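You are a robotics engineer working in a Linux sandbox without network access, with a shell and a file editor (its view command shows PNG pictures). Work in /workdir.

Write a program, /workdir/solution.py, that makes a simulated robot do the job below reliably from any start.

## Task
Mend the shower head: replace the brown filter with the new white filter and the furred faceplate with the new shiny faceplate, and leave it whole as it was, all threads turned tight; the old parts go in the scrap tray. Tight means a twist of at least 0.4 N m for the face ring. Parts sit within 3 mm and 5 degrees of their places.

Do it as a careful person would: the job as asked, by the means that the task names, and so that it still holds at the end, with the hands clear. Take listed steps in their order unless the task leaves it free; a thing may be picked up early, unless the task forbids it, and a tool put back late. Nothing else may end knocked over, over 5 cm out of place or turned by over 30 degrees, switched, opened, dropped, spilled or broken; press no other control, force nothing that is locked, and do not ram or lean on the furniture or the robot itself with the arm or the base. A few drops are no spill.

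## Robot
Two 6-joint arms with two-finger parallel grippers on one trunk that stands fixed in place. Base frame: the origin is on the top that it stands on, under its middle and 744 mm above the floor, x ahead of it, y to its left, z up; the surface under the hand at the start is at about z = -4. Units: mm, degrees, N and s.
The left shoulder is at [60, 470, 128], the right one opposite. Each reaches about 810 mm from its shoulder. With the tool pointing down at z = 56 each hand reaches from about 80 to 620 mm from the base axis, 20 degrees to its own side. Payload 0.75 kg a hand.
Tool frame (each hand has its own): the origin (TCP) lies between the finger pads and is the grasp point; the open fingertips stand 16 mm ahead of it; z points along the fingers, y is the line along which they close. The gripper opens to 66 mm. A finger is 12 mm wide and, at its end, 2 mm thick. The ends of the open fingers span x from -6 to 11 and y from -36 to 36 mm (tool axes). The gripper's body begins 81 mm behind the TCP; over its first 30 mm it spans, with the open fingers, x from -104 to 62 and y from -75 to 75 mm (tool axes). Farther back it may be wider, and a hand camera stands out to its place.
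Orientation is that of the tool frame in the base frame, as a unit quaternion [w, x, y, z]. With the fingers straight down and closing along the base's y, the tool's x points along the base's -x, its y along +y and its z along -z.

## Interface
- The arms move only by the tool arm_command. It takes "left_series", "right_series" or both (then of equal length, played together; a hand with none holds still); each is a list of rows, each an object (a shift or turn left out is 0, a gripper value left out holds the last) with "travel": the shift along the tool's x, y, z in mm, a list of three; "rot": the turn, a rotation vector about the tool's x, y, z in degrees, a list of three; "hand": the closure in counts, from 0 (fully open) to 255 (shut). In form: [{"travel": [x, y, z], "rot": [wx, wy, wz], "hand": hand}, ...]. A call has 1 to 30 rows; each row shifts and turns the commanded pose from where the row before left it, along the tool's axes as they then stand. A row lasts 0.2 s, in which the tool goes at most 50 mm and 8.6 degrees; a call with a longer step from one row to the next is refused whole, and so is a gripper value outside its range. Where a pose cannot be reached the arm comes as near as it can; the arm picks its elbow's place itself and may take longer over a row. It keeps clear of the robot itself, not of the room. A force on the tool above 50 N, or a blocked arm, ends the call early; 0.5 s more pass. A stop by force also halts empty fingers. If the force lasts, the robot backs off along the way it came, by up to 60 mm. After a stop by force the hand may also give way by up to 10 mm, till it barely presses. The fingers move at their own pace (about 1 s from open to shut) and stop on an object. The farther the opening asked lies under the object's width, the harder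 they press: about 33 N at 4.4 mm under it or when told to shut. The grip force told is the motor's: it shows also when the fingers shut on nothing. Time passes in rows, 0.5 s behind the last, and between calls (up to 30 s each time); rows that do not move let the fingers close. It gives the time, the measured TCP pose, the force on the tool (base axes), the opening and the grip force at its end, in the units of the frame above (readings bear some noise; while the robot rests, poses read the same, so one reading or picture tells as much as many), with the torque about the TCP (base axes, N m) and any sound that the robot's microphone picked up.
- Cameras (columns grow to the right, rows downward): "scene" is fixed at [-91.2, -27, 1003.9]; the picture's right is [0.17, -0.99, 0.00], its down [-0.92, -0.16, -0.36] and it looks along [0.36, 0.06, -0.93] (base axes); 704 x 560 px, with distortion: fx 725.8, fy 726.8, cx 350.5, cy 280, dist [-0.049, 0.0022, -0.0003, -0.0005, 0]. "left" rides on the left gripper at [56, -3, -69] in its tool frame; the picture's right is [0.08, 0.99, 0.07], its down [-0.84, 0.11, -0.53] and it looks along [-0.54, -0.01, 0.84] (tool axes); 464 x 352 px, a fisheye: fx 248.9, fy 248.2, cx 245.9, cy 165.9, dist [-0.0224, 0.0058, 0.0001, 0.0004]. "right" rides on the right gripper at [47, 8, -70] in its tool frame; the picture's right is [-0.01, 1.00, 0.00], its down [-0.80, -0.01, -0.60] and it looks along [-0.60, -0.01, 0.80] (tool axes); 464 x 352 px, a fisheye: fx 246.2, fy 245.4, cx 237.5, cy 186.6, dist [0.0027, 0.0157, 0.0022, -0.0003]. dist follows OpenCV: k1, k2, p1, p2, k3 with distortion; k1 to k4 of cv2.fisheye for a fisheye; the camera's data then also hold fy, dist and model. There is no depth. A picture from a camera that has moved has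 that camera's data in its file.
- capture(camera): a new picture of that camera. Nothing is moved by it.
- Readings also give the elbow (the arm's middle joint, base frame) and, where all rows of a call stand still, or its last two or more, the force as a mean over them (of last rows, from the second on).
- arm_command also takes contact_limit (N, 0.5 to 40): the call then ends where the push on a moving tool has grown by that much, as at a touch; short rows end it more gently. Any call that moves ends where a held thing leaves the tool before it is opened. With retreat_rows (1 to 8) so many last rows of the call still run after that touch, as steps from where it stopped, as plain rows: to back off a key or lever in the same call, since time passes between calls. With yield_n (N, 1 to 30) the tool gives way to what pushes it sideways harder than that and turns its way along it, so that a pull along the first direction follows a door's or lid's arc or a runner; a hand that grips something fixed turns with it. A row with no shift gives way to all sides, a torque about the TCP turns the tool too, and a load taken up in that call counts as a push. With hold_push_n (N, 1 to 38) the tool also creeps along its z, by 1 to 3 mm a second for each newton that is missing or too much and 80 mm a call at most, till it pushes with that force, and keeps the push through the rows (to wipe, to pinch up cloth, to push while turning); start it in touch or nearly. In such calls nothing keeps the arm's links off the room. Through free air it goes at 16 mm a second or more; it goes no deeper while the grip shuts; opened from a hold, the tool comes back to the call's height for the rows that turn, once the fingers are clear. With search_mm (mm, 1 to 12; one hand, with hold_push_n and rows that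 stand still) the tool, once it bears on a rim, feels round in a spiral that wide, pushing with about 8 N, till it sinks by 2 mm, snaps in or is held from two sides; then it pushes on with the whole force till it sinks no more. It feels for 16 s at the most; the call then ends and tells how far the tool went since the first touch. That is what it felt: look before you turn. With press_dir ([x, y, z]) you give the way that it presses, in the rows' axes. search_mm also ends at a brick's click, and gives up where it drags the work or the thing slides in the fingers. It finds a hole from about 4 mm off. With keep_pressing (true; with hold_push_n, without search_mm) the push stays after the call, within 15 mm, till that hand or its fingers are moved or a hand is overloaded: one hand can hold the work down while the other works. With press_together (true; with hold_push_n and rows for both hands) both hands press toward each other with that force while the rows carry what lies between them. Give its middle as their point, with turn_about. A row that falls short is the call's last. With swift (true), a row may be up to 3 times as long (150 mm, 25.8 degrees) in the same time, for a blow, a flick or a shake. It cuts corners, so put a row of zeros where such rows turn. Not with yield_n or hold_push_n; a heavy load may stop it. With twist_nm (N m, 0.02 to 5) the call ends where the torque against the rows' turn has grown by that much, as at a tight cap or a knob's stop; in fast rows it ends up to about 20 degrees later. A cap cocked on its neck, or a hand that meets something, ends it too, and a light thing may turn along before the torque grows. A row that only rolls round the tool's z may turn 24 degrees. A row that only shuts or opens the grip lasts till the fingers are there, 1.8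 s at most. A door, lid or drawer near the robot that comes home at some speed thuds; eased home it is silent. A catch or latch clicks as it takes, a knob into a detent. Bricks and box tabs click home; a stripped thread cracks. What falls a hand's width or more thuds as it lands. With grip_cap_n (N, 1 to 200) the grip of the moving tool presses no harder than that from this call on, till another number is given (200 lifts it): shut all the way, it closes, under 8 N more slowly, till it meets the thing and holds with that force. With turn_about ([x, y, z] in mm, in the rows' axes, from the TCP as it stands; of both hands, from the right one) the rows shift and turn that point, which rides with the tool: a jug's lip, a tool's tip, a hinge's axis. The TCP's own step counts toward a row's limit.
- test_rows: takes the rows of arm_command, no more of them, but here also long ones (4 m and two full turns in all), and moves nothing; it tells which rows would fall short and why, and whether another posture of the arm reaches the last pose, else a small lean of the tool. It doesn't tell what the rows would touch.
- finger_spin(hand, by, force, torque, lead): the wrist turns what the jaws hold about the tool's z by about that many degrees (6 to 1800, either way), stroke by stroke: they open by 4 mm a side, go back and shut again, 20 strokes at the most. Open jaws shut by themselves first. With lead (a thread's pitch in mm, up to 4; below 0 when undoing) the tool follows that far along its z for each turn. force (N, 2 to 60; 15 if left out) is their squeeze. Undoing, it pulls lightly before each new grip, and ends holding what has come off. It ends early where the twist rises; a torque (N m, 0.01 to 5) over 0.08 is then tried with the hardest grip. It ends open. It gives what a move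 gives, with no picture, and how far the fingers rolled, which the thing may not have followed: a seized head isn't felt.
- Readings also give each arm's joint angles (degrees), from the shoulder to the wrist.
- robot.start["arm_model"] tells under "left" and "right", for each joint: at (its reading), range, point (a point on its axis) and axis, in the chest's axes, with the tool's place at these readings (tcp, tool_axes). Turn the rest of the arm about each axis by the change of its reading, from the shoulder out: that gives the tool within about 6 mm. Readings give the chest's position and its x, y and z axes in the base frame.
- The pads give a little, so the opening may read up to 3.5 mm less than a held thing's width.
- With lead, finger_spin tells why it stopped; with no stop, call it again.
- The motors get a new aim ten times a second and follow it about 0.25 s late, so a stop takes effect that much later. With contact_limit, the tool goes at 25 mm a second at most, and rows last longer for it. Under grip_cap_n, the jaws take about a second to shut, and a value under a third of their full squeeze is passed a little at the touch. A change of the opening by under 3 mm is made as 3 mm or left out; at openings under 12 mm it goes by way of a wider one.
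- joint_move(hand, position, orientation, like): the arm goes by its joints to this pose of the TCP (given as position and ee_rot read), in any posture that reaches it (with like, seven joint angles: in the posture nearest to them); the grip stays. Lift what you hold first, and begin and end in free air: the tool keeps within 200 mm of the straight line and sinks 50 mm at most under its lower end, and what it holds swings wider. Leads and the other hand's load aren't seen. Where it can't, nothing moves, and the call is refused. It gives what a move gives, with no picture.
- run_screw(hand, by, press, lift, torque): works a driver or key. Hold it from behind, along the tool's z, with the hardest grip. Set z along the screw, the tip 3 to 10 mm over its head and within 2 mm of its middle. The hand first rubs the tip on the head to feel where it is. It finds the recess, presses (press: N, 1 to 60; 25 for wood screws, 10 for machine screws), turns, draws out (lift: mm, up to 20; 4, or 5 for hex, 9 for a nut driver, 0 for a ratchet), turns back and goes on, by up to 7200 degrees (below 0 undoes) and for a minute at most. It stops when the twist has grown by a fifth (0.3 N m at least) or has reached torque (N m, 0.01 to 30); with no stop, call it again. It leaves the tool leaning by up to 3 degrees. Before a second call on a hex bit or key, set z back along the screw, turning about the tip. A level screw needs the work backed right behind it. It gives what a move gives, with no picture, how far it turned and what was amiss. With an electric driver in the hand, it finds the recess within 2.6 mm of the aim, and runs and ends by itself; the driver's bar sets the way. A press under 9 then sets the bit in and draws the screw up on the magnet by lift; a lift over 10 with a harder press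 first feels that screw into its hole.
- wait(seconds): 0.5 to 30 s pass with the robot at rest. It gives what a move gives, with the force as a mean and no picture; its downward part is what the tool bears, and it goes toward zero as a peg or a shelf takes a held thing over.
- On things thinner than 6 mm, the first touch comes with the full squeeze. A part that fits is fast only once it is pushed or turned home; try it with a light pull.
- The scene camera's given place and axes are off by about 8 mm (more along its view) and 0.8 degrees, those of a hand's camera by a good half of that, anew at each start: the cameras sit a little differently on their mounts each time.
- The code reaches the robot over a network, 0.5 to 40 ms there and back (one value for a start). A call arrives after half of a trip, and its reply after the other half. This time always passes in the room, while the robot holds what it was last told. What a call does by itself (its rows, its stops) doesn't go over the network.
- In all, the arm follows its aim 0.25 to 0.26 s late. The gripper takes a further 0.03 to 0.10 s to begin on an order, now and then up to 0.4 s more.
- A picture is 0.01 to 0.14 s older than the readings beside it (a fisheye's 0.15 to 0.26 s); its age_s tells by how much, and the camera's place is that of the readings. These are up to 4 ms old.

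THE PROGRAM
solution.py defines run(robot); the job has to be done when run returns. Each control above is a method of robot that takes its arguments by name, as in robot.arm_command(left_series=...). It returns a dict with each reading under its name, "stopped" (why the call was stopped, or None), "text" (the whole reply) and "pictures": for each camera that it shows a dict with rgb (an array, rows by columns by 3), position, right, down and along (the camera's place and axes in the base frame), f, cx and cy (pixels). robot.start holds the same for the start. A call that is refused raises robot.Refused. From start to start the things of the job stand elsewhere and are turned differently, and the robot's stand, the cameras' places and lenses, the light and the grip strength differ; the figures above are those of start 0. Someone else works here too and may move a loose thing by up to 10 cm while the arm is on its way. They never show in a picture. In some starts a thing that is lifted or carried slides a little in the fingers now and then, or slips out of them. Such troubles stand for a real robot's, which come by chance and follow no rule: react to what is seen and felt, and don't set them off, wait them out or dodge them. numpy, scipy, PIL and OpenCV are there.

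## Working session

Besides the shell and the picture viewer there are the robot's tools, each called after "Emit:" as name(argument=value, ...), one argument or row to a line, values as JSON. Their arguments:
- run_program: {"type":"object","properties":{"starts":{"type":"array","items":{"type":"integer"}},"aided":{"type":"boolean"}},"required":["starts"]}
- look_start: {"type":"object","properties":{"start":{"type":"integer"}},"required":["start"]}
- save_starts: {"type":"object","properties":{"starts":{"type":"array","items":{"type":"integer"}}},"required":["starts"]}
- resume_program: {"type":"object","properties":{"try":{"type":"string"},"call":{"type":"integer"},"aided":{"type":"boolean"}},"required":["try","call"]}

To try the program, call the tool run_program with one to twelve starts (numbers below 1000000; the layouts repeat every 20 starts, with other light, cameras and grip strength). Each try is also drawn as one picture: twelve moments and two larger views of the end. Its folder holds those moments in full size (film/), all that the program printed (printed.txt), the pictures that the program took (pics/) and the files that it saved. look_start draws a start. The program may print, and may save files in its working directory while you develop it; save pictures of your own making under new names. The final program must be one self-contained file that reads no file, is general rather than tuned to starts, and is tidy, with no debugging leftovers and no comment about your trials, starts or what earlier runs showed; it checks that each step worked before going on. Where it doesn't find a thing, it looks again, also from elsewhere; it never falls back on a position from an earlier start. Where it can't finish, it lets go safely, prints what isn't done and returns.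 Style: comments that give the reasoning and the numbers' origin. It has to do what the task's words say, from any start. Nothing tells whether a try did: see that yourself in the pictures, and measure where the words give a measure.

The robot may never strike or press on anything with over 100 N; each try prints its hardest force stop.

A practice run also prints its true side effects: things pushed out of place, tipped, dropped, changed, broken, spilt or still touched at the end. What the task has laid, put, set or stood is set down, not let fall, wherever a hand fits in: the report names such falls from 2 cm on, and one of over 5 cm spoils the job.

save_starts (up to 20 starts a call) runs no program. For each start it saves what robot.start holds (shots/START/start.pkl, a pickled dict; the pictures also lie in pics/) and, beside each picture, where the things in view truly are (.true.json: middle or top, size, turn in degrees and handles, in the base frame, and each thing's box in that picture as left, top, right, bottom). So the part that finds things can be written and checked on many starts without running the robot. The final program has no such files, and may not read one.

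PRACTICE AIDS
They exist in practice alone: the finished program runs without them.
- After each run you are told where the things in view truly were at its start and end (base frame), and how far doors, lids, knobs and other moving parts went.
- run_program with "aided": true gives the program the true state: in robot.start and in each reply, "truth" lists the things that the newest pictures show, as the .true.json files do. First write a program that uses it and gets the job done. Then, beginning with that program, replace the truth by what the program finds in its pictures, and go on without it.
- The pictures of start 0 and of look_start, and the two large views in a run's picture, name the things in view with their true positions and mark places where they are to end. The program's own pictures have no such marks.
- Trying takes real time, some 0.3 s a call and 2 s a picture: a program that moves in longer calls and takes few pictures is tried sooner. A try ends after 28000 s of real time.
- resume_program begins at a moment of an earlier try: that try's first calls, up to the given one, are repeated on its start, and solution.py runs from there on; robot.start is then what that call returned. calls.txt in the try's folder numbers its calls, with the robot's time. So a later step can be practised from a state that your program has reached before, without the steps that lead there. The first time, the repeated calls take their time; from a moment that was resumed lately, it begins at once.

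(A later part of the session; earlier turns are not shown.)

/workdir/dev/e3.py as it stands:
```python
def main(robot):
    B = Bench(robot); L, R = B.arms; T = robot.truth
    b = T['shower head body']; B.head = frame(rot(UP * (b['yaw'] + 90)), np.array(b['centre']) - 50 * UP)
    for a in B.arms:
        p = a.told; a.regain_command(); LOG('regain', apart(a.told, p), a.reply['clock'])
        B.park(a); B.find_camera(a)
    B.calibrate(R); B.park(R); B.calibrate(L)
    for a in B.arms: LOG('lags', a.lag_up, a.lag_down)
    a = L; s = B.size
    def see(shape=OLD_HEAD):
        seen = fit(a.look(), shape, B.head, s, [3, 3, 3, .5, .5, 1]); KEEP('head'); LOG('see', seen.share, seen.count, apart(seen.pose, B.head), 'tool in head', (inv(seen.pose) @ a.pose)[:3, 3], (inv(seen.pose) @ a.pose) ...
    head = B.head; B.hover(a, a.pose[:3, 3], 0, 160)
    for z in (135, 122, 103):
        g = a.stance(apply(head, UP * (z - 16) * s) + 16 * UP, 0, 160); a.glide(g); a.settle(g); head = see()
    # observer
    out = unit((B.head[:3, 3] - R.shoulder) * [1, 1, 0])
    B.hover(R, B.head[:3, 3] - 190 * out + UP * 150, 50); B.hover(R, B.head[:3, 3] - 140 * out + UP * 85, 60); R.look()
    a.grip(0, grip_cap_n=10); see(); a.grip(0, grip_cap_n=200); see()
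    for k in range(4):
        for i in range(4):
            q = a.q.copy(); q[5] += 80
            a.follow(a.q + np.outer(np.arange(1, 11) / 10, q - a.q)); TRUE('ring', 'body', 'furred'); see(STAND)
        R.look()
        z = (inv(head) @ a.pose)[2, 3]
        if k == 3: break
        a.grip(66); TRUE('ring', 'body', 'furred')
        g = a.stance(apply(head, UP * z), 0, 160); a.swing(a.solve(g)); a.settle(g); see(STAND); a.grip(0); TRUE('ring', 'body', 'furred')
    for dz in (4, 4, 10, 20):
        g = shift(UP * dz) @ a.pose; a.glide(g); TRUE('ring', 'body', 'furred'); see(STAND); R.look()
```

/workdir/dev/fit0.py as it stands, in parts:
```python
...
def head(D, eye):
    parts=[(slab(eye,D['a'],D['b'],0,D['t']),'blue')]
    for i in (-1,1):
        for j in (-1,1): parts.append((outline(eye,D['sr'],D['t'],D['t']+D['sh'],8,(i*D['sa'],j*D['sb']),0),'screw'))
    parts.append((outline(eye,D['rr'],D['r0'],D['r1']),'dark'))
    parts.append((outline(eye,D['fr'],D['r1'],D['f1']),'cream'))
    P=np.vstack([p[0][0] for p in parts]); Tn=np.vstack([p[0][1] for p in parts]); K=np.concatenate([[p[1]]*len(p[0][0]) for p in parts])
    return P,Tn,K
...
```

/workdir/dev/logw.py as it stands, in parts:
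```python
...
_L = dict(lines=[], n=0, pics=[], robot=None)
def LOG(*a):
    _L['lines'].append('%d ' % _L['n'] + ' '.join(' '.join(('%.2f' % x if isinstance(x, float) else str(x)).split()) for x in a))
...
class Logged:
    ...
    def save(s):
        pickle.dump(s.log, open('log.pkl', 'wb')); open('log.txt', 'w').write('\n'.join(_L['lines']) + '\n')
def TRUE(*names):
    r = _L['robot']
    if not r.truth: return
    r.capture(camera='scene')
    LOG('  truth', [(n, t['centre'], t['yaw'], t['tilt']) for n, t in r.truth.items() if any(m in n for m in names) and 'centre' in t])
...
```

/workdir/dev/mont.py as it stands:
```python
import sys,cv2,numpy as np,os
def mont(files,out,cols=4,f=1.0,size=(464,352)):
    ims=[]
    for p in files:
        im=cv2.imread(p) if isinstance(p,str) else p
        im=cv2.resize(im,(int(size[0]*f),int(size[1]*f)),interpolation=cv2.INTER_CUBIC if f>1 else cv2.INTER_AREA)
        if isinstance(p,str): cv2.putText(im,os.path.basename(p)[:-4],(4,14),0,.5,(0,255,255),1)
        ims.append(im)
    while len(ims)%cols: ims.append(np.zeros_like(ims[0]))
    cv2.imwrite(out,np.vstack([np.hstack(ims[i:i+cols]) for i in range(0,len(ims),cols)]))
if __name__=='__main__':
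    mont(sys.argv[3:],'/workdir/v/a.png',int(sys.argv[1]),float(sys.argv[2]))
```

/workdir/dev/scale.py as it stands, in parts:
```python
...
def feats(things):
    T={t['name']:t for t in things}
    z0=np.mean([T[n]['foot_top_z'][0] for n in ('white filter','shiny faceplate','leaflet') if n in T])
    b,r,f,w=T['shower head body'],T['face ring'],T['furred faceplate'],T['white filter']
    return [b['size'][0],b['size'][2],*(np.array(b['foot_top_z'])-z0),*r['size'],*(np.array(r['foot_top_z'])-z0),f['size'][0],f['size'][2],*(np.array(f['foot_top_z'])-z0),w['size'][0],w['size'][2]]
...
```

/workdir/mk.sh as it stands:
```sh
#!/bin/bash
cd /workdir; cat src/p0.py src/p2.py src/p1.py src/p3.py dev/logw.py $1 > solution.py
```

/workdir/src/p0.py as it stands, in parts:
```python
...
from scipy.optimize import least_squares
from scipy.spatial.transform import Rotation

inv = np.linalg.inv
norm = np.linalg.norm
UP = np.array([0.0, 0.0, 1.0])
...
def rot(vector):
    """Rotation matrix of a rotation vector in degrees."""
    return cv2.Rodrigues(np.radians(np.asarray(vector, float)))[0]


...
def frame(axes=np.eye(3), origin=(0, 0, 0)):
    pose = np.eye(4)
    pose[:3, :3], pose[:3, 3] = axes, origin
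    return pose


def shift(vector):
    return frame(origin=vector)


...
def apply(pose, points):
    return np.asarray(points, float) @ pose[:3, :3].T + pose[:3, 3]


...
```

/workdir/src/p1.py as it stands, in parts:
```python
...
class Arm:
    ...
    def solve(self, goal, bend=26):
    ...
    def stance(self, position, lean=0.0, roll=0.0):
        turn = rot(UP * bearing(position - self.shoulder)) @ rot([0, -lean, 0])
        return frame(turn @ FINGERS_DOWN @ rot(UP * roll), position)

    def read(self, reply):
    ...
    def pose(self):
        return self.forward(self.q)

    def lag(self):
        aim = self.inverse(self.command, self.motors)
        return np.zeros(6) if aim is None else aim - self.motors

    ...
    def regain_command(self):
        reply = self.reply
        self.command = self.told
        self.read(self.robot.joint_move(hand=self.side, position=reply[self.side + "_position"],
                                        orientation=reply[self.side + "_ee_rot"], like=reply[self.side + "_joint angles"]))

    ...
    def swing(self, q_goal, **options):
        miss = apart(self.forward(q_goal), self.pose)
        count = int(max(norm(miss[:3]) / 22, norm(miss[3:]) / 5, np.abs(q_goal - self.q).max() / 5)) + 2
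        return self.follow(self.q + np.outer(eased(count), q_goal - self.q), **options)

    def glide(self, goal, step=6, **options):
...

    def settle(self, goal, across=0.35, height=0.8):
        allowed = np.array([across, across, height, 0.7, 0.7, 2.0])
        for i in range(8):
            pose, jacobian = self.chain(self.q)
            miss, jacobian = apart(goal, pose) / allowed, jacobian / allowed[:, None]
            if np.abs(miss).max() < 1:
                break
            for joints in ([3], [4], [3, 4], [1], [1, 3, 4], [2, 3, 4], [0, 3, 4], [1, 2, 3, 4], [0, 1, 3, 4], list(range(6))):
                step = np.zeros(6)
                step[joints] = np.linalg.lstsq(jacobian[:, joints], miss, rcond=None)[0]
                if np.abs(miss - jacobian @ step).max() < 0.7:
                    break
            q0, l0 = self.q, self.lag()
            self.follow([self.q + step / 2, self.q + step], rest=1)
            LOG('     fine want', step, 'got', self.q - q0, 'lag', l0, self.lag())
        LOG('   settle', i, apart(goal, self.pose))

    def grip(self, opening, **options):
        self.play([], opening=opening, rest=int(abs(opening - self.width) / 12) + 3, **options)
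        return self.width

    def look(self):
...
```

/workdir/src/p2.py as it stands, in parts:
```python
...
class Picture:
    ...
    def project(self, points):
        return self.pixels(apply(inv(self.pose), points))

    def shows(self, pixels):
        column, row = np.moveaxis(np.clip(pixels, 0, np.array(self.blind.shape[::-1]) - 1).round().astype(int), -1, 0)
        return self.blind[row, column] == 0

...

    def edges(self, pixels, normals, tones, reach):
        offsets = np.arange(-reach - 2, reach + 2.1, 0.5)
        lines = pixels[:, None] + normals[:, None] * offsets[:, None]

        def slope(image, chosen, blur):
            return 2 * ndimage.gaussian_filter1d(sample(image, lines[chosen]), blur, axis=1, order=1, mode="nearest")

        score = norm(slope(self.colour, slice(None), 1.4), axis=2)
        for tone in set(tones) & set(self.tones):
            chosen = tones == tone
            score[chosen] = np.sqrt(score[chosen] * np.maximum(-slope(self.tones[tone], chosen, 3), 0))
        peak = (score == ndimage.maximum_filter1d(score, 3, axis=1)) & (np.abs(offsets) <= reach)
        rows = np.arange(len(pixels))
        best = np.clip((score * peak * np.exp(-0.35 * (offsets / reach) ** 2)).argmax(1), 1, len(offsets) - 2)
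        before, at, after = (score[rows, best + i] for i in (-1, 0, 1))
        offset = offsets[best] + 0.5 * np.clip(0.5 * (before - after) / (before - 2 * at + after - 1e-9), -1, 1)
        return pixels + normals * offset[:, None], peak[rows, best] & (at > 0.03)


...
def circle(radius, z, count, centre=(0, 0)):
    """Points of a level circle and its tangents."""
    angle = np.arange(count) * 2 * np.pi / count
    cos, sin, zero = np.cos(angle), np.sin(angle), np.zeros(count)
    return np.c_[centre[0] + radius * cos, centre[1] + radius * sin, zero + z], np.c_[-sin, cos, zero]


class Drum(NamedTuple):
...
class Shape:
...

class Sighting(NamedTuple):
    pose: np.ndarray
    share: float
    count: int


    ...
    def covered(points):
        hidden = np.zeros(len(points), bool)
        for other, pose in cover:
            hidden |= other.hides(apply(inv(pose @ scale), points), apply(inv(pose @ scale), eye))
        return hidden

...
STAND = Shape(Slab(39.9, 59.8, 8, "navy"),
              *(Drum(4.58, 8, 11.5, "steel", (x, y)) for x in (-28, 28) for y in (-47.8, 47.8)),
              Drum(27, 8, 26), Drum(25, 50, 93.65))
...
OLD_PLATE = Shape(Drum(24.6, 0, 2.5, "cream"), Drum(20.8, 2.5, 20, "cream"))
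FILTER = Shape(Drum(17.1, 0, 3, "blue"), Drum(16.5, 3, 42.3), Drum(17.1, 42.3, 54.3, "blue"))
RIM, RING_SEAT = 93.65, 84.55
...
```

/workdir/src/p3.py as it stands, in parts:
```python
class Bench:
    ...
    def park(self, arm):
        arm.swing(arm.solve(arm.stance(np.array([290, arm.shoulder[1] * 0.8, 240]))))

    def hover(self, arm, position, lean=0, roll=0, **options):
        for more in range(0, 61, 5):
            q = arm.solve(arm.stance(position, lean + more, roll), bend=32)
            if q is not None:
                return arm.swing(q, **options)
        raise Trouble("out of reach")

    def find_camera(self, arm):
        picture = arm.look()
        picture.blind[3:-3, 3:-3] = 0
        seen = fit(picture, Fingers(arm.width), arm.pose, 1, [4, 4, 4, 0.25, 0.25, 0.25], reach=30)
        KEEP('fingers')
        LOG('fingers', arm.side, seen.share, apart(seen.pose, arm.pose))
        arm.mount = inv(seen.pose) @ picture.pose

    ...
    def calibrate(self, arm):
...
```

```bash
cd /workdir; D=$(ls -d runs/* | tail -1); awk '$1>37' $D/log.txt | grep -v 'fine' | sed -E "s/see [0-9.]+ [0-9]+ \[[^]]*\] tool in head//; s/[(),']//g; s/\.0\b//g; s/furred faceplate/P/; s/shower head body/B/; s/face ring/R/" | cut -c1-200; python3 dev/mont.py 4 1 $(ls $D/pics/*left.png | tail -4) $(ls $D/pics/*right.png | tail -4); ls $D/pics | wc -l
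```

```text
48 settle 7 [-0.23 0.57 -1.05 0.24 0.28 0.06]
49  [ 0.24 -0.6 131.75] [-0.06 -0.78] 66.00 [-1.5 1.2 2.4] [-0.07 -0.07 0]
58 settle 7 [-1.28 1.33 0.7 0.46 0.58 0.05]
59  [ 1.6 -0.88 117.87] [ 0.13 -0.85] 66.00 [ 4.9 -9.3 0.1] [0.09 -0.03 -0.02]
60 settle 0 [ 0.29 0.03 0.28 -0.11 0.07 -0.04]
61  [ 0.12 0.34 99.61] [-0.54 -0.36] 66.00 [ 0.87 -1.11 2.32] [0.08 0.01 -0.01]
66  [-0.93 0.92 98.23] [-0.52 -0.5 ] 54.60 [ 0.71 -1.4 2.28] [0.12 0.14 -0.05]
68  [-0.93 0.94 98.21] [-0.56 -0.57] 54.10 [ 0.85 -1.76 2.9 ] [0.09 -0.05 0.03]
70 truth [R [279 55 86] -16 0 P [279 55 96] -93 0 B [278 55 45] -93 0]
71  [-0.62 -1.09 98.63] [-0.07 -0.72] 54.00 [-0.06 0.69 -0.18] [-0.11 -0.13 -0.12]
73 truth [R [279 56 86] 64 1 P [279 56 96] -93 1 B [278 55 45] -93 1]
74  [ 1.39 -0.23 98.8 ] [ 0.36 -0.54] 54.00 [ 2.38 -2.37 2.24] [-0.16 -0.15 -0.11]
76 truth [R [278 56 87] 144 1 P [278 56 96] -93 1 B [278 55 45] -93 1]
77  [ 0.81 1.45 99.7 ] [0.14 0.14] 54.00 [0.31 1.51 1.98] [-0.01 -0.11 -0.16]
79 truth [R [278 55 87] -136 0 P [278 55 96] -93 0 B [278 55 45] -93 0]
80  [ -0.86 1.12 100.1 ] [-0.29 0.23] 54.00 [-0.44 1.4 4.11] [0.19 0.15 -0.11]
83 truth [R [278 55 87] -136 0 P [278 55 96] -93 0 B [278 55 45] -93 0]
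94 settle 7 [-0.3 0.19 0.07 -0.04 -0.07 0.07]
95  [-0.25 -0.37 99.15] [-0.4 -0.16] 66.00 [ 1.2 -2.2 0.7] [-0.08 0.03 -0.02]
97 truth [R [278 55 87] -136 0 P [278 55 96] -93 0 B [278 55 45] -93 0]
99 truth [R [278 55 87] -56 0 P [278 55 96] -93 0 B [278 55 45] -93 0]
100  [-0.57 -0.57 99.67] [-0.07 -0.43] 55.00 [ 1.04 -1.3 1.41] [0.01 -0.1 -0.2]
102 truth [R [278 56 88] 23 0 P [278 56 96] -93 1 B [278 55 45] -93 1]
103  [ 0.27 0.11 100.21] [ 0.14 -0.12] 55.00 [-1.14 2.88 0.02] [-0.28 -0.16 -0.15]
105 truth [R [278 55 88] 103 0 P [278 55 96] -93 0 B [278 55 45] -93 0]
106  [ -0.37 0.3 100.85] [0.08 0.18] 55.00 [0.54 0.53 1.58] [-0.03 -0.08 -0.17]
108 truth [R [279 55 89] -177 0 P [278 54 96] -93 0 B [278 55 45] -93 0]
109  [ -0.16 -0.06 101.62] [-0.21 0.2 ] 55.00 [-1.67 4.79 0.69] [-0.17 -0.18 -0.19]
112 truth [R [278 55 89] -177 0 P [278 55 96] -93 0 B [278 55 45] -93 0]
120 settle 5 [-0.2 0.3 0.31 -0.08 -0.18 -0.18]
121  [ -0.22 -0.51 100.5 ] [-0.51 -0.25] 66.00 [ 1.4 -5. -1.1] [-0.04 0.03 0.03]
123 truth [R [278 55 89] -177 0 P [278 55 96] -93 0 B [278 55 45] -93 0]
125 truth [R [278 55 89] -96 0 P [278 55 96] -93 0 B [278 55 45] -93 0]
126  [ -0.28 -0.88 101.09] [ 0.08 -0.46] 54.40 [ 1.54 -2.77 1.11] [-0.24 -0.03 -0.12]
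128 truth [R [279 55 90] -16 0 P [278 55 96] -93 0 B [278 55 45] -93 0]
129  [ 0.8 0.06 101.13] [ 0.39 -0.2 ] 54.40 [-0.55 2.92 0.08] [-0.1 -0.19 -0.18]
131 truth [R [278 55 90] 64 0 P [278 55 96] -93 0 B [278 55 45] -93 0]
132  [ -0.15 0.84 102.21] [0.24 0.31] 54.40 [0.38 0.41 3.06] [0.06 -0.12 -0.15]
134 truth [R [278 55 90] 144 0 P [278 55 96] -93 0 B [278 55 45] -93 0]
135  [ -0.7 0.1 102.52] [-0.28 0.29] 54.40 [-1.27 2.26 4.65] [0.21 0.21 -0.15]
138 truth [R [278 55 90] 144 0 P [278 55 96] -93 0 B [278 55 45] -93 0]
145 settle 4 [-0.01 -0.12 -0.5 0.11 -0.01 0.18]
146  [ -0.84 0.01 102.41] [-0.36 -0.32] 65.50 [-0.7 1.6 -3. ] [-0.1 -0.01 0.01]
148 truth [R [278 55 90] 144 0 P [278 55 96] -93 0 B [278 55 45] -93 0]
150 truth [R [279 55 91] -136 1 P [279 55 96] -93 1 B [279 55 45] -93 1]
151  [ 0.58 -0.12 103.32] [ 0.24 -0.78] 54.60 [ 0.37 -0.61 -0.15] [0.04 -0.06 -0.14]
153 truth [R [279 56 91] -57 1 P [279 56 96] -93 1 B [279 55 45] -93 1]
154  [ 1.14 0.64 103.37] [ 0.39 -0.54] 54.60 [ 2.43 -3.78 2.82] [0.22 -0.07 -0.13]
156 truth [R [279 56 92] 23 1 P [279 57 96] -94 1 B [278 56 45] -94 1]
157  [ -0.05 1.53 104.24] [0.37 0.07] 54.60 [-1.41 3.91 4.7 ] [0.33 -0.09 -0.16]
159 truth [R [278 55 92] 103 0 P [278 55 96] -93 0 B [278 55 45] -93 0]
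160  [ -1.09 -0.17 104.7 ] [-0.03 -0.24] 54.40 [-1.45 3.05 2.79] [0.23 0.24 -0.13]
163 truth [R [278 55 94] 103 0 P [278 55 98] -93 0 B [278 55 47] -93 0]
164  [ -1.15 -0.26 106.52] [-0.17 -0.07] 54.40 [-1.76 3.97 -5.58] [-0.18 -0.11 -0.14]
167 truth [R [278 55 97] 103 0 P [278 55 101] -93 0 B [278 55 50] -93 0]
168  [ -1.08 -0.38 109.84] [-0.24 0.03] 54.40 [-1.52 3.14 -5.75] [-0.13 -0.12 -0.12]
171 truth [R [278 54 107] 103 1 P [278 54 111] -93 1 B [278 55 60] -93 1]
172  [ -0.73 -0.81 119.71] [-0.54 0.51] 54.40 [-0.81 1.48 -5.98] [-0.07 -0.1 -0.11]
175 truth [R [278 55 127] 103 1 P [278 55 130] -93 1 B [278 55 80] -93 1]
176  [ -1.29 -0.67 138.48] [-0.73 0.71] 54.40 [-0.31 0.08 -6.33] [-0.05 -0.1 -0.09]
164
```

View /workdir/v/a.png

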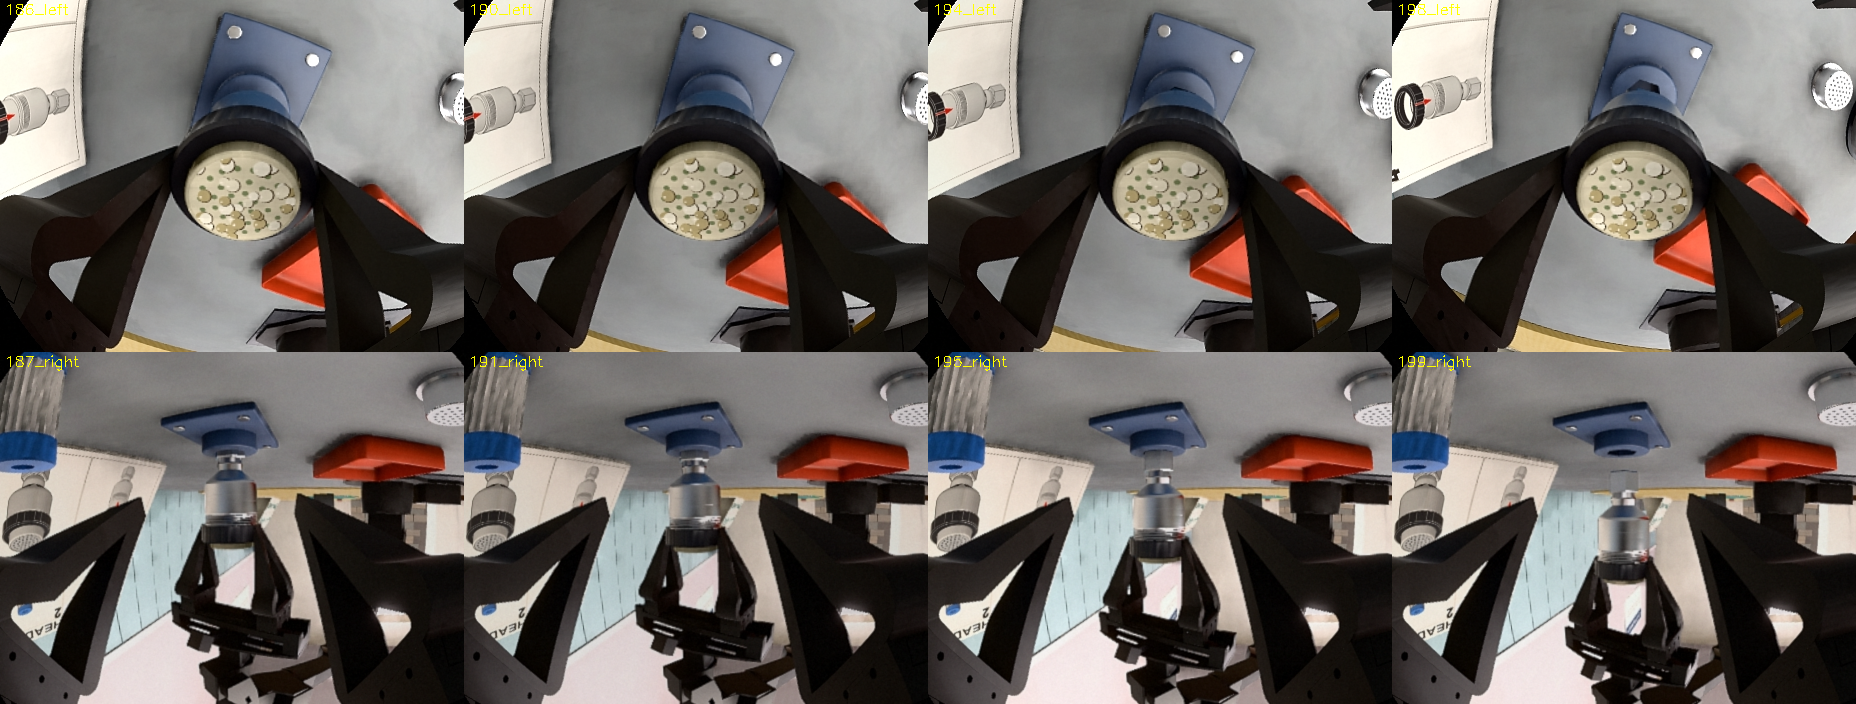

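```bash
cd /workdir; D=$(ls -d runs/* | tail -1); grep -E 'fine|settle' $D/log.txt | head -27 | sed 's/ 0\. / 0 /g; s/0\./\./g'
```

```text
41 fine want [ 0 . .31 -.15 -.15 0 ] got [ .01 -.09 .52 -. -.42 .02] lag [-.19 -.55 .33 .17 -.63 -.28] [-.14 -.64 .12 -.12 -.36 -.18]
42 fine want [ 0 . 0 -.16 0 . ] got [-.01 .09 .1 -.09 -.12 .01] lag [-.14 -.64 .12 -.12 -.36 -.18] [-.07 -.92 -.13 -.19 -.19 -.07]
43 fine want [ 0 -.2 0 . 0 . ] got [-.01 .03 -.05 -.01 .18 -.01] lag [-.07 -.92 -.13 -.19 -.19 -.07] [-.01 -1.49 -.23 -.14 -.32 .04]
44 fine want [ 0 -.2 0 -.03 -.12 0 ] got [ .01 -.03 .04 -. -.02 .01] lag [-.01 -1.49 -.23 -.14 -.32 .04] [ 0 -1.66 -.42 -.1 -.42 .03]
45 fine want [ 0 -.2 0 -.04 -.15 0 ] got [ .03 -.05 .01 -.23 -.22 -.07] lag [ 0 -1.66 -.42 -.1 -.42 .03] [-.02 -1.8 -.58 .09 -.36 .1 ]
46 fine want [ 0 -.15 0 .12 .05 0 ] got [-.09 -.39 .03 .27 -.04 -.14] lag [-.02 -1.8 -.58 .09 -.36 .1 ] [ .1 -1.57 -.63 .05 .07 .18]
47 fine want [. .22 0 . 0 . ] got [ .03 .12 -.05 -. -.06 .18] lag [ .1 -1.57 -.63 .05 .07 .18] [ .01 -.3 -.55 .09 .08 -.12]
48 fine want [ 0 .13 0 -.02 .18 0 ] got [. 0 . 0 . .] lag [ .01 -.3 -.55 .09 .08 -.12] [ .01 -.17 -.6 .12 .26 -. ]
48 settle 7 [-.23 .57 -1.05 .24 .28 .06]
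51 fine want [ 0 -.46 0 -.47 .03 0 ] got [ .01 -.05 .02 -.5 .01 .02] lag [-.19 -.47 -.41 -.11 .13 .26] [-.14 -1.66 -.57 -.08 .08 .12]
52 fine want [ 0 -.42 0 . 0 . ] got [ 0 -.32 -. -.15 -. .03] lag [-.14 -1.66 -.57 -.08 .08 .12] [-.08 -1.76 -.68 .1 .05 .01]
53 fine want [ 0 -.09 0 .15 .01 0 ] got [ .01 -.22 0 .11 -.18 .09] lag [-.08 -1.76 -.68 .1 .05 .01] [-.04 -1.63 -.69 .26 .2 -.06]
54 fine want [. .13 0 .02 .18 0 ] got [-.07 .1 -.13 .23 .44 -.24] lag [-.04 -1.63 -.69 .26 .2 -.06] [ .08 -.37 -.55 -.01 -.07 .27]
55 fine want [ 0 .11 0 -.04 -.1 0 ] got [ .07 .23 -.09 -.1 .1 .09] lag [ .08 -.37 -.55 -.01 -.07 .27] [-.04 -.49 -.6 .05 -.33 .06]
56 fine want [ 0 . 0 -.1 -.09 0 ] got [ .01 -.1 .21 -.06 -.52 .03] lag [-.04 -.49 -.6 .05 -.33 .06] [ 0 -.57 -.89 -.01 .09 0 ]
57 fine want [ 0 -.09 0 -.06 .16 0 ] got [-.01 -.01 -. -.18 .33 -.08] lag [ 0 -.57 -.89 -.01 .09 0 ] [ .02 -1.34 -.75 .12 -.07 .11]
58 fine want [ 0 -.08 0 .14 -.16 0 ] got [-.02 .03 -.03 .04 -.64 .09] lag [ .02 -1.34 -.75 .12 -.07 .11] [ .03 -1.44 -.65 .31 .34 -.05]
58 settle 7 [-1.28 1.33 .7 .46 .58 .05]
60 settle 0 [ .29 .03 .28 -.11 .07 -.04]
87 fine want [. 0 . 0 .37 0 ] got [ .03 -. .02 .16 .15 -.01] lag [ .18 -.54 -.79 0 -.17 -.4 ] [ .1 -.73 -.7 -.12 .24 -.28]
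88 fine want [ 0 . 0 -.27 .19 0 ] got [-.01 -.05 .04 -.1 .24 -.13] lag [ .1 -.73 -.7 -.12 .24 -.28] [ .05 -.78 -.72 -.29 .19 -.04]
89 fine want [ 0 . 0 -.15 -.11 0 ] got [ .01 .02 .02 -.5 -.07 .04] lag [ .05 -.78 -.72 -.29 .19 -.04] [-. -.85 -.7 .07 -.18 -.09]
90 fine want [. 0 . .33 0 . ] got [ .02 -.06 .11 .34 -.03 .03] lag [-. -.85 -.7 .07 -.18 -.09] [-.01 -.77 -.79 .21 -.11 -.08]
91 fine want [ 0 . 0 . -.18 0 ] got [. 0 . 0 . .] lag [-.01 -.77 -.79 .21 -.11 -.08] [ .01 -.83 -.68 .17 -.33 -.05]
92 fine want [ 0 . 0 . -.18 0 ] got [-.02 0 -.02 -.04 -.72 .01] lag [ .01 -.83 -.68 .17 -.33 -.05] [ .03 -.83 -.66 .17 .21 -.05]
93 fine want [. 0 . 0 .56 0 ] got [-.04 .06 -.11 .23 .47 -.11] lag [ .03 -.83 -.66 .17 .21 -.05] [ .05 -.89 -.57 -.1 .3 .06]
94 fine want [ 0 . 0 -.1 .24 0 ] got [ .01 -.01 -.02 -.18 .18 .06] lag [ .05 -.89 -.57 -.1 .3 .06] [-. -.81 -.66 -.02 .36 -.1 ]
```

```bash
cd /workdir; python3 - <<'EOF'
s=open('src/p1.py').read()
s=s.replace("""            q0, l0 = self.q, self.lag()
""","").replace("""            LOG('     fine want', step, 'got', self.q - q0, 'lag', l0, self.lag())
""","").replace("across=0.35, height=0.8","across=0.5, height=1.0").replace("for i in range(8):\n            pose, jac","for i in range(12):\n            pose, jac")
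open('src/p1.py','w').write(s)
s=open('src/p2.py').read()
s=s.replace('''class Sighting(NamedTuple):''','''class Perforated(Shape):
    HOLES = np.vstack([circle(5.0 * ring, 20, max(1, 6 * ring))[0] for ring in range(4)])

    def match(self, picture, placed, reach, covered):
        holes = self.HOLES
        pixels = picture.project(apply(placed, holes))
        spacing = norm(pixels[1:7] - pixels[0], axis=1).mean()
        spots = picture.dark_spots(pixels[0], 3.5 * spacing + reach, spacing / 7)
        if len(spots) < 10:
            return holes[:0], pixels[:0], pixels[:0], 0
        tree, best = cKDTree(spots), -1
        slides = np.vstack([[0, 0], spots[norm(spots - pixels[0], axis=1) < 1.5 * reach] - pixels[0]])
        for turn in range(0, 60, 2):
            turned = self.HOLES @ rot(UP * turn).T
            tried = picture.project(apply(placed, turned)) + slides[:, None]
            scores = np.exp(-(4 * tree.query(tried)[0] / spacing) ** 2).sum(1)
            if scores.max() > best:
                best, holes, pixels = scores.max(), turned, tried[scores.argmax()]
        shown = picture.shows(pixels) & ~covered(apply(placed, holes))
        distance, nearest = tree.query(pixels)
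        found = shown & (distance < 0.4 * spacing)
        return (np.repeat(holes[found], 2, 0), np.tile(np.eye(2), (found.sum(), 1)),
                np.repeat(spots[nearest[found]], 2, 0), 2 * shown.sum())


class Sighting(NamedTuple):''')
s=s.replace('''    def edges(self, pixels''','''    def dark_spots(self, near, within, radius):
        depth = ndimage.gaussian_laplace(self.light, max(radius, 0.8)) * max(radius, 0.8) ** 2
        peaks = (depth == ndimage.maximum_filter(depth, 3)) & (depth > 0.06) & (self.blind == 0)
        row, column = np.nonzero(peaks)
        spots = np.c_[column, row].astype(float)
        for axis, (down, right) in enumerate(((0, 1), (1, 0))):
            before, at, after = (depth[row + i * down, column + i * right] for i in (-1, 0, 1))
            spots[:, axis] += 0.5 * (before - after) / (before - 2 * at + after - 1e-9)
        return spots[norm(spots - near, axis=1) < within]

    def edges(self, pixels''')
s=s.replace("FILTER = Shape(","NEW_PLATE = Perforated(Drum(24.6, 0, 2.5), Drum(20.8, 2.5, 20))\nFILTER = Shape(")
open('src/p2.py','w').write(s)
s=open('src/p0.py').read()
s=s.replace("from scipy.spatial.transform","from scipy.spatial import cKDTree\nfrom scipy.spatial.transform")
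open('src/p0.py','w').write(s)
s=open('dev/e3.py').read()
s=s[:s.index("    for k in range(4)")]+'''    for k in range(6):
        n = 1 if k < 4 else 8
        for i in range(n):
            q = a.q.copy(); q[5] += 320 / n
            a.swing(q); TRUE('ring', 'body', 'furred'); see(STAND)
        R.look()
        z = (inv(head) @ a.pose)[2, 3]
        if k == 5: break
        a.grip(66); TRUE('ring', 'body', 'furred')
        g = a.stance(apply(head, UP * z), 0, 160); a.swing(a.solve(g)); a.settle(g); a.grip(0)
    for dz in (6, 30):
        g = shift(UP * dz) @ a.pose; a.glide(g); TRUE('ring', 'body', 'furred'); see(STAND); R.look()
    def put(p, ztip):
        B.hover(a, a.pose[:3, 3] * [1, 1, 0] + UP * 180); B.hover(a, np.array([*p, 150.])); a.look()
        a.glide(a.stance(np.array([*p, B.head[2, 3] + ztip + 16])), step=12); a.look(); a.grip(66); a.glide(shift(UP * 40) @ a.pose); a.look()
        TRUE('ring', 'body', 'furred', 'brown'); B.hover(a, np.array([*p, 180.])); a.look()
    put((330, 200), 2)
    for tip, p, zt in ((103, (150, 220), 14), (99, (120, 170), 46)):
        B.hover(a, apply(head, UP * 170)); a.look(); R.look()
        for z in (125, tip):
            g = a.stance(apply(head, UP * z * s) + 16 * UP); a.glide(g); a.settle(g); see(STAND)
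        R.look(); a.grip(0, grip_cap_n=12); see(STAND)
        for dz in (8, 20, 25):
            g = shift(UP * dz) @ g; a.glide(g); TRUE('brown', 'body', 'furred'); see(STAND); R.look()
        put(p, zt)
    for z, lean in ((170, 0), (125, 0), (140, 25)):
        B.hover(a, apply(head, UP * z), lean); a.look()
    R.look()
'''
open('dev/e3.py','w').write(s)
EOF
./mk.sh dev/e3.py
cat > lg.sh <<'EOF'
#!/bin/bash
D=${2:-$(ls -d /workdir/runs/* | tail -1)}
awk -v n=$1 '$1>=n' $D/log.txt | sed -E "s/see [0-9.]+ [0-9]+ \[[^]]*\] tool in head//; s/[(),']//g; s/\.0\b//g; s/furred faceplate/P/; s/shower head body/B/; s/face ring/R/; s/\b0\./\./g" | cut -c1-220
EOF
chmod +x lg.sh
```

```text
(no output)
```

Emit:
run_program(
  starts=[0],
  aided=true,
)

```text
start 0: the program ran to its end; ended at 469 s after 314 calls; force stops 1, the hardest at 64 N; side effects: none; picture: runs/006_start0/film.png
truly, at the start (base frame, mm): white filter middle [301.0, -115.0, 22.0], turned -47.0 degrees; shiny faceplate middle [103.0, -8.0, 6.0], turned 15.0 degrees; face ring middle [278.0, 55.0, 85.0], turned -96.0 degrees; furred faceplate middle [278.0, 55.0, 96.0], turned -96.0 degrees; scrap top [134.0, 196.0, 0.0], turned -113.0 degrees; leaflet middle [515.0, -61.0, 124.0], turned -92.0 degrees; shower head body middle [278.0, 55.0, 45.0], turned -96.0 degrees; scrap tray middle [134.0, 196.0, 10.0], turned -113.0 degrees
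truly, at the end (base frame, mm): white filter middle [301.0, -115.0, 22.0], turned -47.0 degrees; shiny faceplate middle [103.0, -8.0, 6.0], turned 15.0 degrees; face ring middle [331.0, 199.0, 4.0], turned -123.0 degrees; brown filter middle [119.0, 167.0, 70.0], turned -112.0 degrees; furred faceplate middle [149.0, 218.0, 10.0], turned -107.0 degrees; shower head body middle [119.0, 167.0, 41.0], turned -112.0 degrees; scrap tray middle [134.0, 196.0, 10.0], turned -113.0 degrees; leaflet middle [515.0, -61.0, 124.0], turned -92.0 degrees
```

```bash
cd /workdir; D=$(ls -d runs/* | tail -1); ./lg.sh 85 | grep -E 'truth|!'; python3 dev/mont.py 6 .7 $(ls $D/pics/*left.png | tail -25 | sed -n '1,7p;10p;13p;16p;18,21p;24,25p') $(ls $D/pics/*right.png | tail -13 | sed -n '1,3p;7,8p;11,13p'); grep -o "'name': 'brown filter[^}]*" -m1 <(python3 -c "
import pickle
for n,k,r in pickle.load(open('$D/log.pkl','rb')): print(r.get('truth'))")
```

```text
85 truth [R [278 55 89] -177 0 P [278 55 96] -93 0 B [278 55 45] -93 0]
89 truth [R [278 55 89] -177 0 P [278 55 96] -93 0 B [278 55 45] -93 0]
103 truth [R [278 54 90] 143 0 P [278 54 96] -93 0 B [278 55 45] -93 0]
107 truth [R [276 55 91] 140 1 P [276 55 96] -96 1 B [277 55 45] -96 1]
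121 truth [R [278 55 92] 100 0 P [278 56 96] -93 0 B [278 55 45] -93 0]
125 truth [R [278 55 92] 98 0 P [278 55 96] -95 0 B [278 55 45] -96 0]
135 truth [R [278 54 92] 138 1 P [278 54 96] -93 1 B [278 54 45] -93 1]
138 truth [R [278 55 93] 178 1 P [278 55 96] -93 0 B [278 55 45] -93 0]
141 truth [R [278 55 93] -143 1 P [278 55 96] -93 0 B [278 55 45] -94 0]
144 truth [R [278 54 93] -103 2 P [278 54 96] -93 0 B [278 55 45] -94 0]
147 truth [R [278 55 93] -63 2 P [278 55 96] -93 0 B [278 55 45] -94 0]
150 truth [R [279 54 93] -22 2 P [279 54 96] -94 0 B [278 55 45] -94 0]
153 truth [R [278 55 93] 18 1 P [278 55 96] -94 0 B [278 55 45] -94 0]
156 truth [R [279 55 93] 58 1 P [279 55 96] -94 0 B [278 55 45] -94 0]
160 truth [R [279 55 92] 58 0 P [279 55 96] -94 0 B [278 55 45] -94 0]
171 truth [R [279 56 92] 99 0 P [279 55 96] -93 0 B [278 55 45] -94 0]
174 truth [R [278 56 93] 139 0 P [279 55 96] -93 0 B [278 55 45] -94 0]
177 truth [R [278 57 93] 179 0 P [278 56 96] -94 1 B [278 56 45] -94 1]
180 truth [R [277 56 93] -141 0 P [277 56 96] -94 1 B [278 55 45] -94 1]
183 truth [R [277 56 93] -101 0 P [277 56 96] -94 1 B [278 55 45] -95 1]
186 truth [R [276 55 93] -61 1 P [277 55 96] -95 1 B [277 55 45] -95 1]
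189 truth [R [277 54 93] -22 1 P [277 54 96] -95 1 B [278 55 45] -96 1]
192 truth [R [277 54 93] 18 1 P [278 54 96] -95 0 B [278 55 45] -96 0]
196 truth [R [277 56 95] 18 1 P [277 55 96] -95 0 B [278 55 45] -96 0]
200 truth [R [277 56 122] 18 1 P [278 55 96] -95 0 B [278 55 45] -96 0]
212 truth [R [331 199 4] -123 0 P [278 55 96] -95 0 B [278 55 45] -96 0]
239 truth [P [278 57 101] -96 1 B [278 56 45] -96 1]
243 truth [P [276 57 124] -95 1 B [278 55 45] -96 0 brown filter [278 55 74] -96 0]
247 truth [P [277 56 149] -96 1 B [278 55 45] -96 0 brown filter [278 55 74] -96 0]
258 truth [R [331 199 4] -123 0 P [149 218 10] -107 0 B [278 55 45] -96 0 brown filter [278 55 74] -96 0]
286 truth [P [149 218 10] -107 0 B [278 55 50] -96 0 brown filter [278 55 79] -96 1]
290 truth [P [149 218 10] -107 0 B [278 56 68] -96 0 brown filter [277 56 97] -96 1]
294 truth [P [149 218 10] -107 0 B [278 55 93] -96 0 brown filter [278 55 121] -96 1]
300 ! arm_command 455.50 {stopped: stopped in row 9 left hand: the force on the tool passed its limit at 64 N the readings are from after the stop; the commanded pose is now the measured one stops so far: 1 the hardest a
302 ! arm_command 457.60 {stops so far: 1 the hardest at 64 N}
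303 ! arm_command 460.10 {stops so far: 1 the hardest at 64 N}
305 truth [R [331 199 4] -123 0 P [149 218 10] -107 0 B [119 167 41] -112 0 brown filter [119 167 70] -112 1]
306 ! arm_command 461.90 {stops so far: 1 the hardest at 64 N}
308 ! arm_command 464.80 {stops so far: 1 the hardest at 64 N}
310 ! arm_command 466.40 {stops so far: 1 the hardest at 64 N}
312 ! arm_command 468.90 {stops so far: 1 the hardest at 64 N}
'name': 'brown filter', 'centre': [278.0, 56.0, 74.0], 'size': [33.0, 33.0, 52.0], 'yaw': -96.0, 'tilt': 1, 'foot_top_z': [47.0, 100.0]
```

View /workdir/v/a.png

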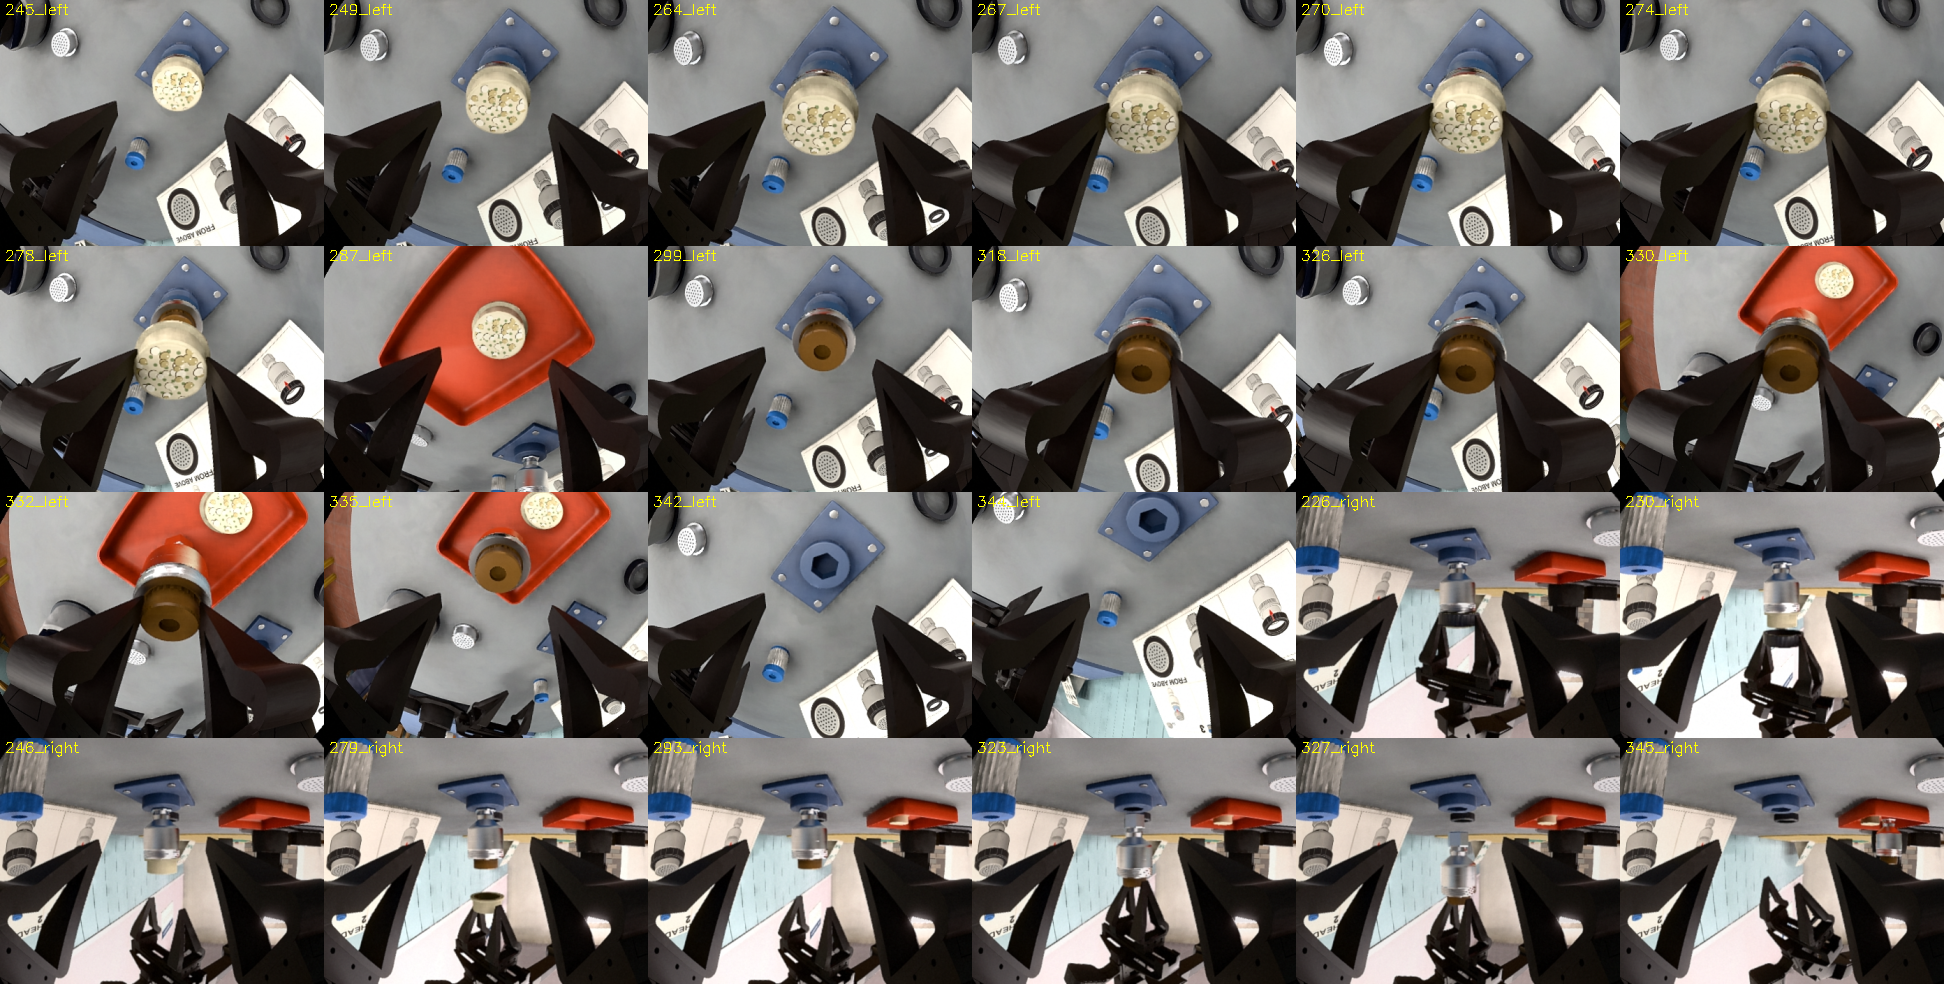

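```bash
cd /workdir; grep -o "stopped in row.*" runs/006_start0/log.txt | head -1 | cut -c1-260; cat > dev/e4.py <<'EOF'
def main(robot):
    B = Bench(robot); L, R = B.arms; T = robot.truth
    b = T['shower head body']; B.head = frame(rot(UP * (b['yaw'] + 90)), np.array(b['centre']) - 50 * UP)
    for a in B.arms:
        a.regain_command(); B.park(a); B.find_camera(a)
    B.calibrate(R); B.park(R); B.calibrate(L)
    B.hover(L, np.array([330, 100, 170.]))
    out = []
    for p, lean in (([250, -150, 260.], 60), ([330, -130, 380.], 40)):
        B.hover(R, np.array(p), lean)
        for roll in range(-165, 166, 30):
            B.hover(L, np.array([340, 110, 130.]), 0, roll if lean == 60 else -roll)
            pic = R.look(); out.append((_L['n'], inv(L.pose) @ pic.pose))
    pickle.dump(out, open('hull.pkl', 'wb'))
EOF
./mk.sh dev/e4.py
```

```text
stopped in row 9 (left hand): the force on the tool passed its limit at 64 N (the readings are from after the stop); the commanded pose is now the measured one', 'stops so far': '1, the hardest at 64 N', 'stopped in row 9 (left hand)': 'the force on the tool p
```

Emit:
run_program(
  starts=[19],
  aided=true,
)

```text
start 19: the program ran to its end; ended at 148 s after 89 calls; force stops 0; side effects: none; picture: runs/007_start19/film.png
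truly, at the start (base frame, mm): white filter middle [263.0, -98.0, 22.0], turned -30.0 degrees; shiny faceplate middle [198.0, -131.0, 5.0], turned 50.0 degrees; face ring middle [333.0, 4.0, 87.0], turned -84.0 degrees; furred faceplate middle [333.0, 4.0, 98.0], turned -84.0 degrees; scrap top [273.0, 177.0, -2.0], turned -81.0 degrees; shower head body middle [333.0, 4.0, 45.0], turned -84.0 degrees; scrap tray middle [273.0, 177.0, 8.0], turned -81.0 degrees; leaflet middle [634.0, -5.0, 131.0], turned -84.0 degrees
truly, at the end (base frame, mm): white filter middle [263.0, -98.0, 22.0], turned -30.0 degrees; shiny faceplate middle [198.0, -131.0, 5.0], turned 50.0 degrees; face ring middle [333.0, 4.0, 87.0], turned -84.0 degrees; furred faceplate middle [333.0, 4.0, 98.0], turned -84.0 degrees; scrap top [273.0, 177.0, -2.0], turned -81.0 degrees; shower head body middle [333.0, 4.0, 45.0], turned -84.0 degrees; scrap tray middle [273.0, 177.0, 8.0], turned -81.0 degrees; leaflet middle [634.0, -5.0, 131.0], turned -84.0 degrees
```

```bash
cd /workdir; cat > dev/lib.py <<'EOF'
import sys; sys.path.insert(0,'/workdir/dev')
import glob
for f in ('src/p0.py','src/p2.py','src/p1.py',*sorted(glob.glob('/workdir/src/p[3-9].py')),'dev/logw.py'):
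    f=f if f[0]=='/' else '/workdir/'+f
    exec(compile(open(f).read(),f,'exec'))
from mont import mont
def load(run):
    log=pickle.load(open(run+'/log.pkl','rb'))
    return log
def pic(entry,cam=None):
    ps=entry[2]['pictures']; p=ps[cam] if cam else list(ps.values())[0]
    return Picture(dict(p,rgb=cv2.imdecode(p['rgb'],1)) if p['rgb'].ndim<3 else p)
EOF
cat > dev/hull.py <<'EOF'
from lib import *
run=glob.glob('runs/007*')[0]; log=load(run)
xs,ys,zs=np.arange(-140,101,2.),np.arange(-110,111,2.),np.arange(-230,25,2.)
G=np.stack(np.meshgrid(xs,ys,zs,indexing='ij'),-1); idx=np.arange(G.size//3); P=G.reshape(-1,3); votes=np.zeros(len(P),int); ims=[]
for n,T in pickle.load(open(run+'/hull.pkl','rb')):
    p=pic(log[n]); p.pose=T; uv=p.project(P[idx]); ok=p.shows(uv)
    d=cv2.dilate((p.rgb.max(2)<85).astype(np.uint8),np.ones((3,3))); u=uv[ok].round().astype(int)
    votes[idx[ok]]+=d[u[:,1],u[:,0]]==0; idx=idx[votes[idx]<2]; ims.append(p.rgb[::-1,::-1,::-1].astype(np.uint8))
V=(votes<2).reshape(G.shape[:3]); np.save('dev/hull.npy',P[votes<2])
def show(m,a,b):
    im=cv2.resize((255-np.clip(m*6+(m>0)*60,0,255)).astype(np.uint8).T,None,fx=4,fy=4,interpolation=0); im=cv2.cvtColor(im,8)
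    for v in range(-220,120,20):
        x=int((v-a[0])*2+2); y=int((v-b[0])*2+2)
        cv2.line(im,(x,0),(x,999),(0,180,0) if v else (0,0,255)); cv2.line(im,(0,y),(999,y),(0,180,0) if v else (0,0,255)); cv2.putText(im,str(v),(x,10),0,.35,(255,0,0)); cv2.putText(im,str(v),(0,y),0,.35,(255,0,0))
    return cv2.copyMakeBorder(im,0,520-im.shape[0],0,490-im.shape[1],0)
top=np.hstack([show(V.sum(1),xs,zs),show(V.sum(0),ys,zs),show(V[:,:,zs>-140].sum(2),xs,ys)])
cv2.imwrite('v/a.png',np.vstack([top,np.hstack([cv2.resize(ims[i],(490,372)) for i in (2,4,6)])]))
EOF
python3 dev/hull.py
```

```text
(no output)
```

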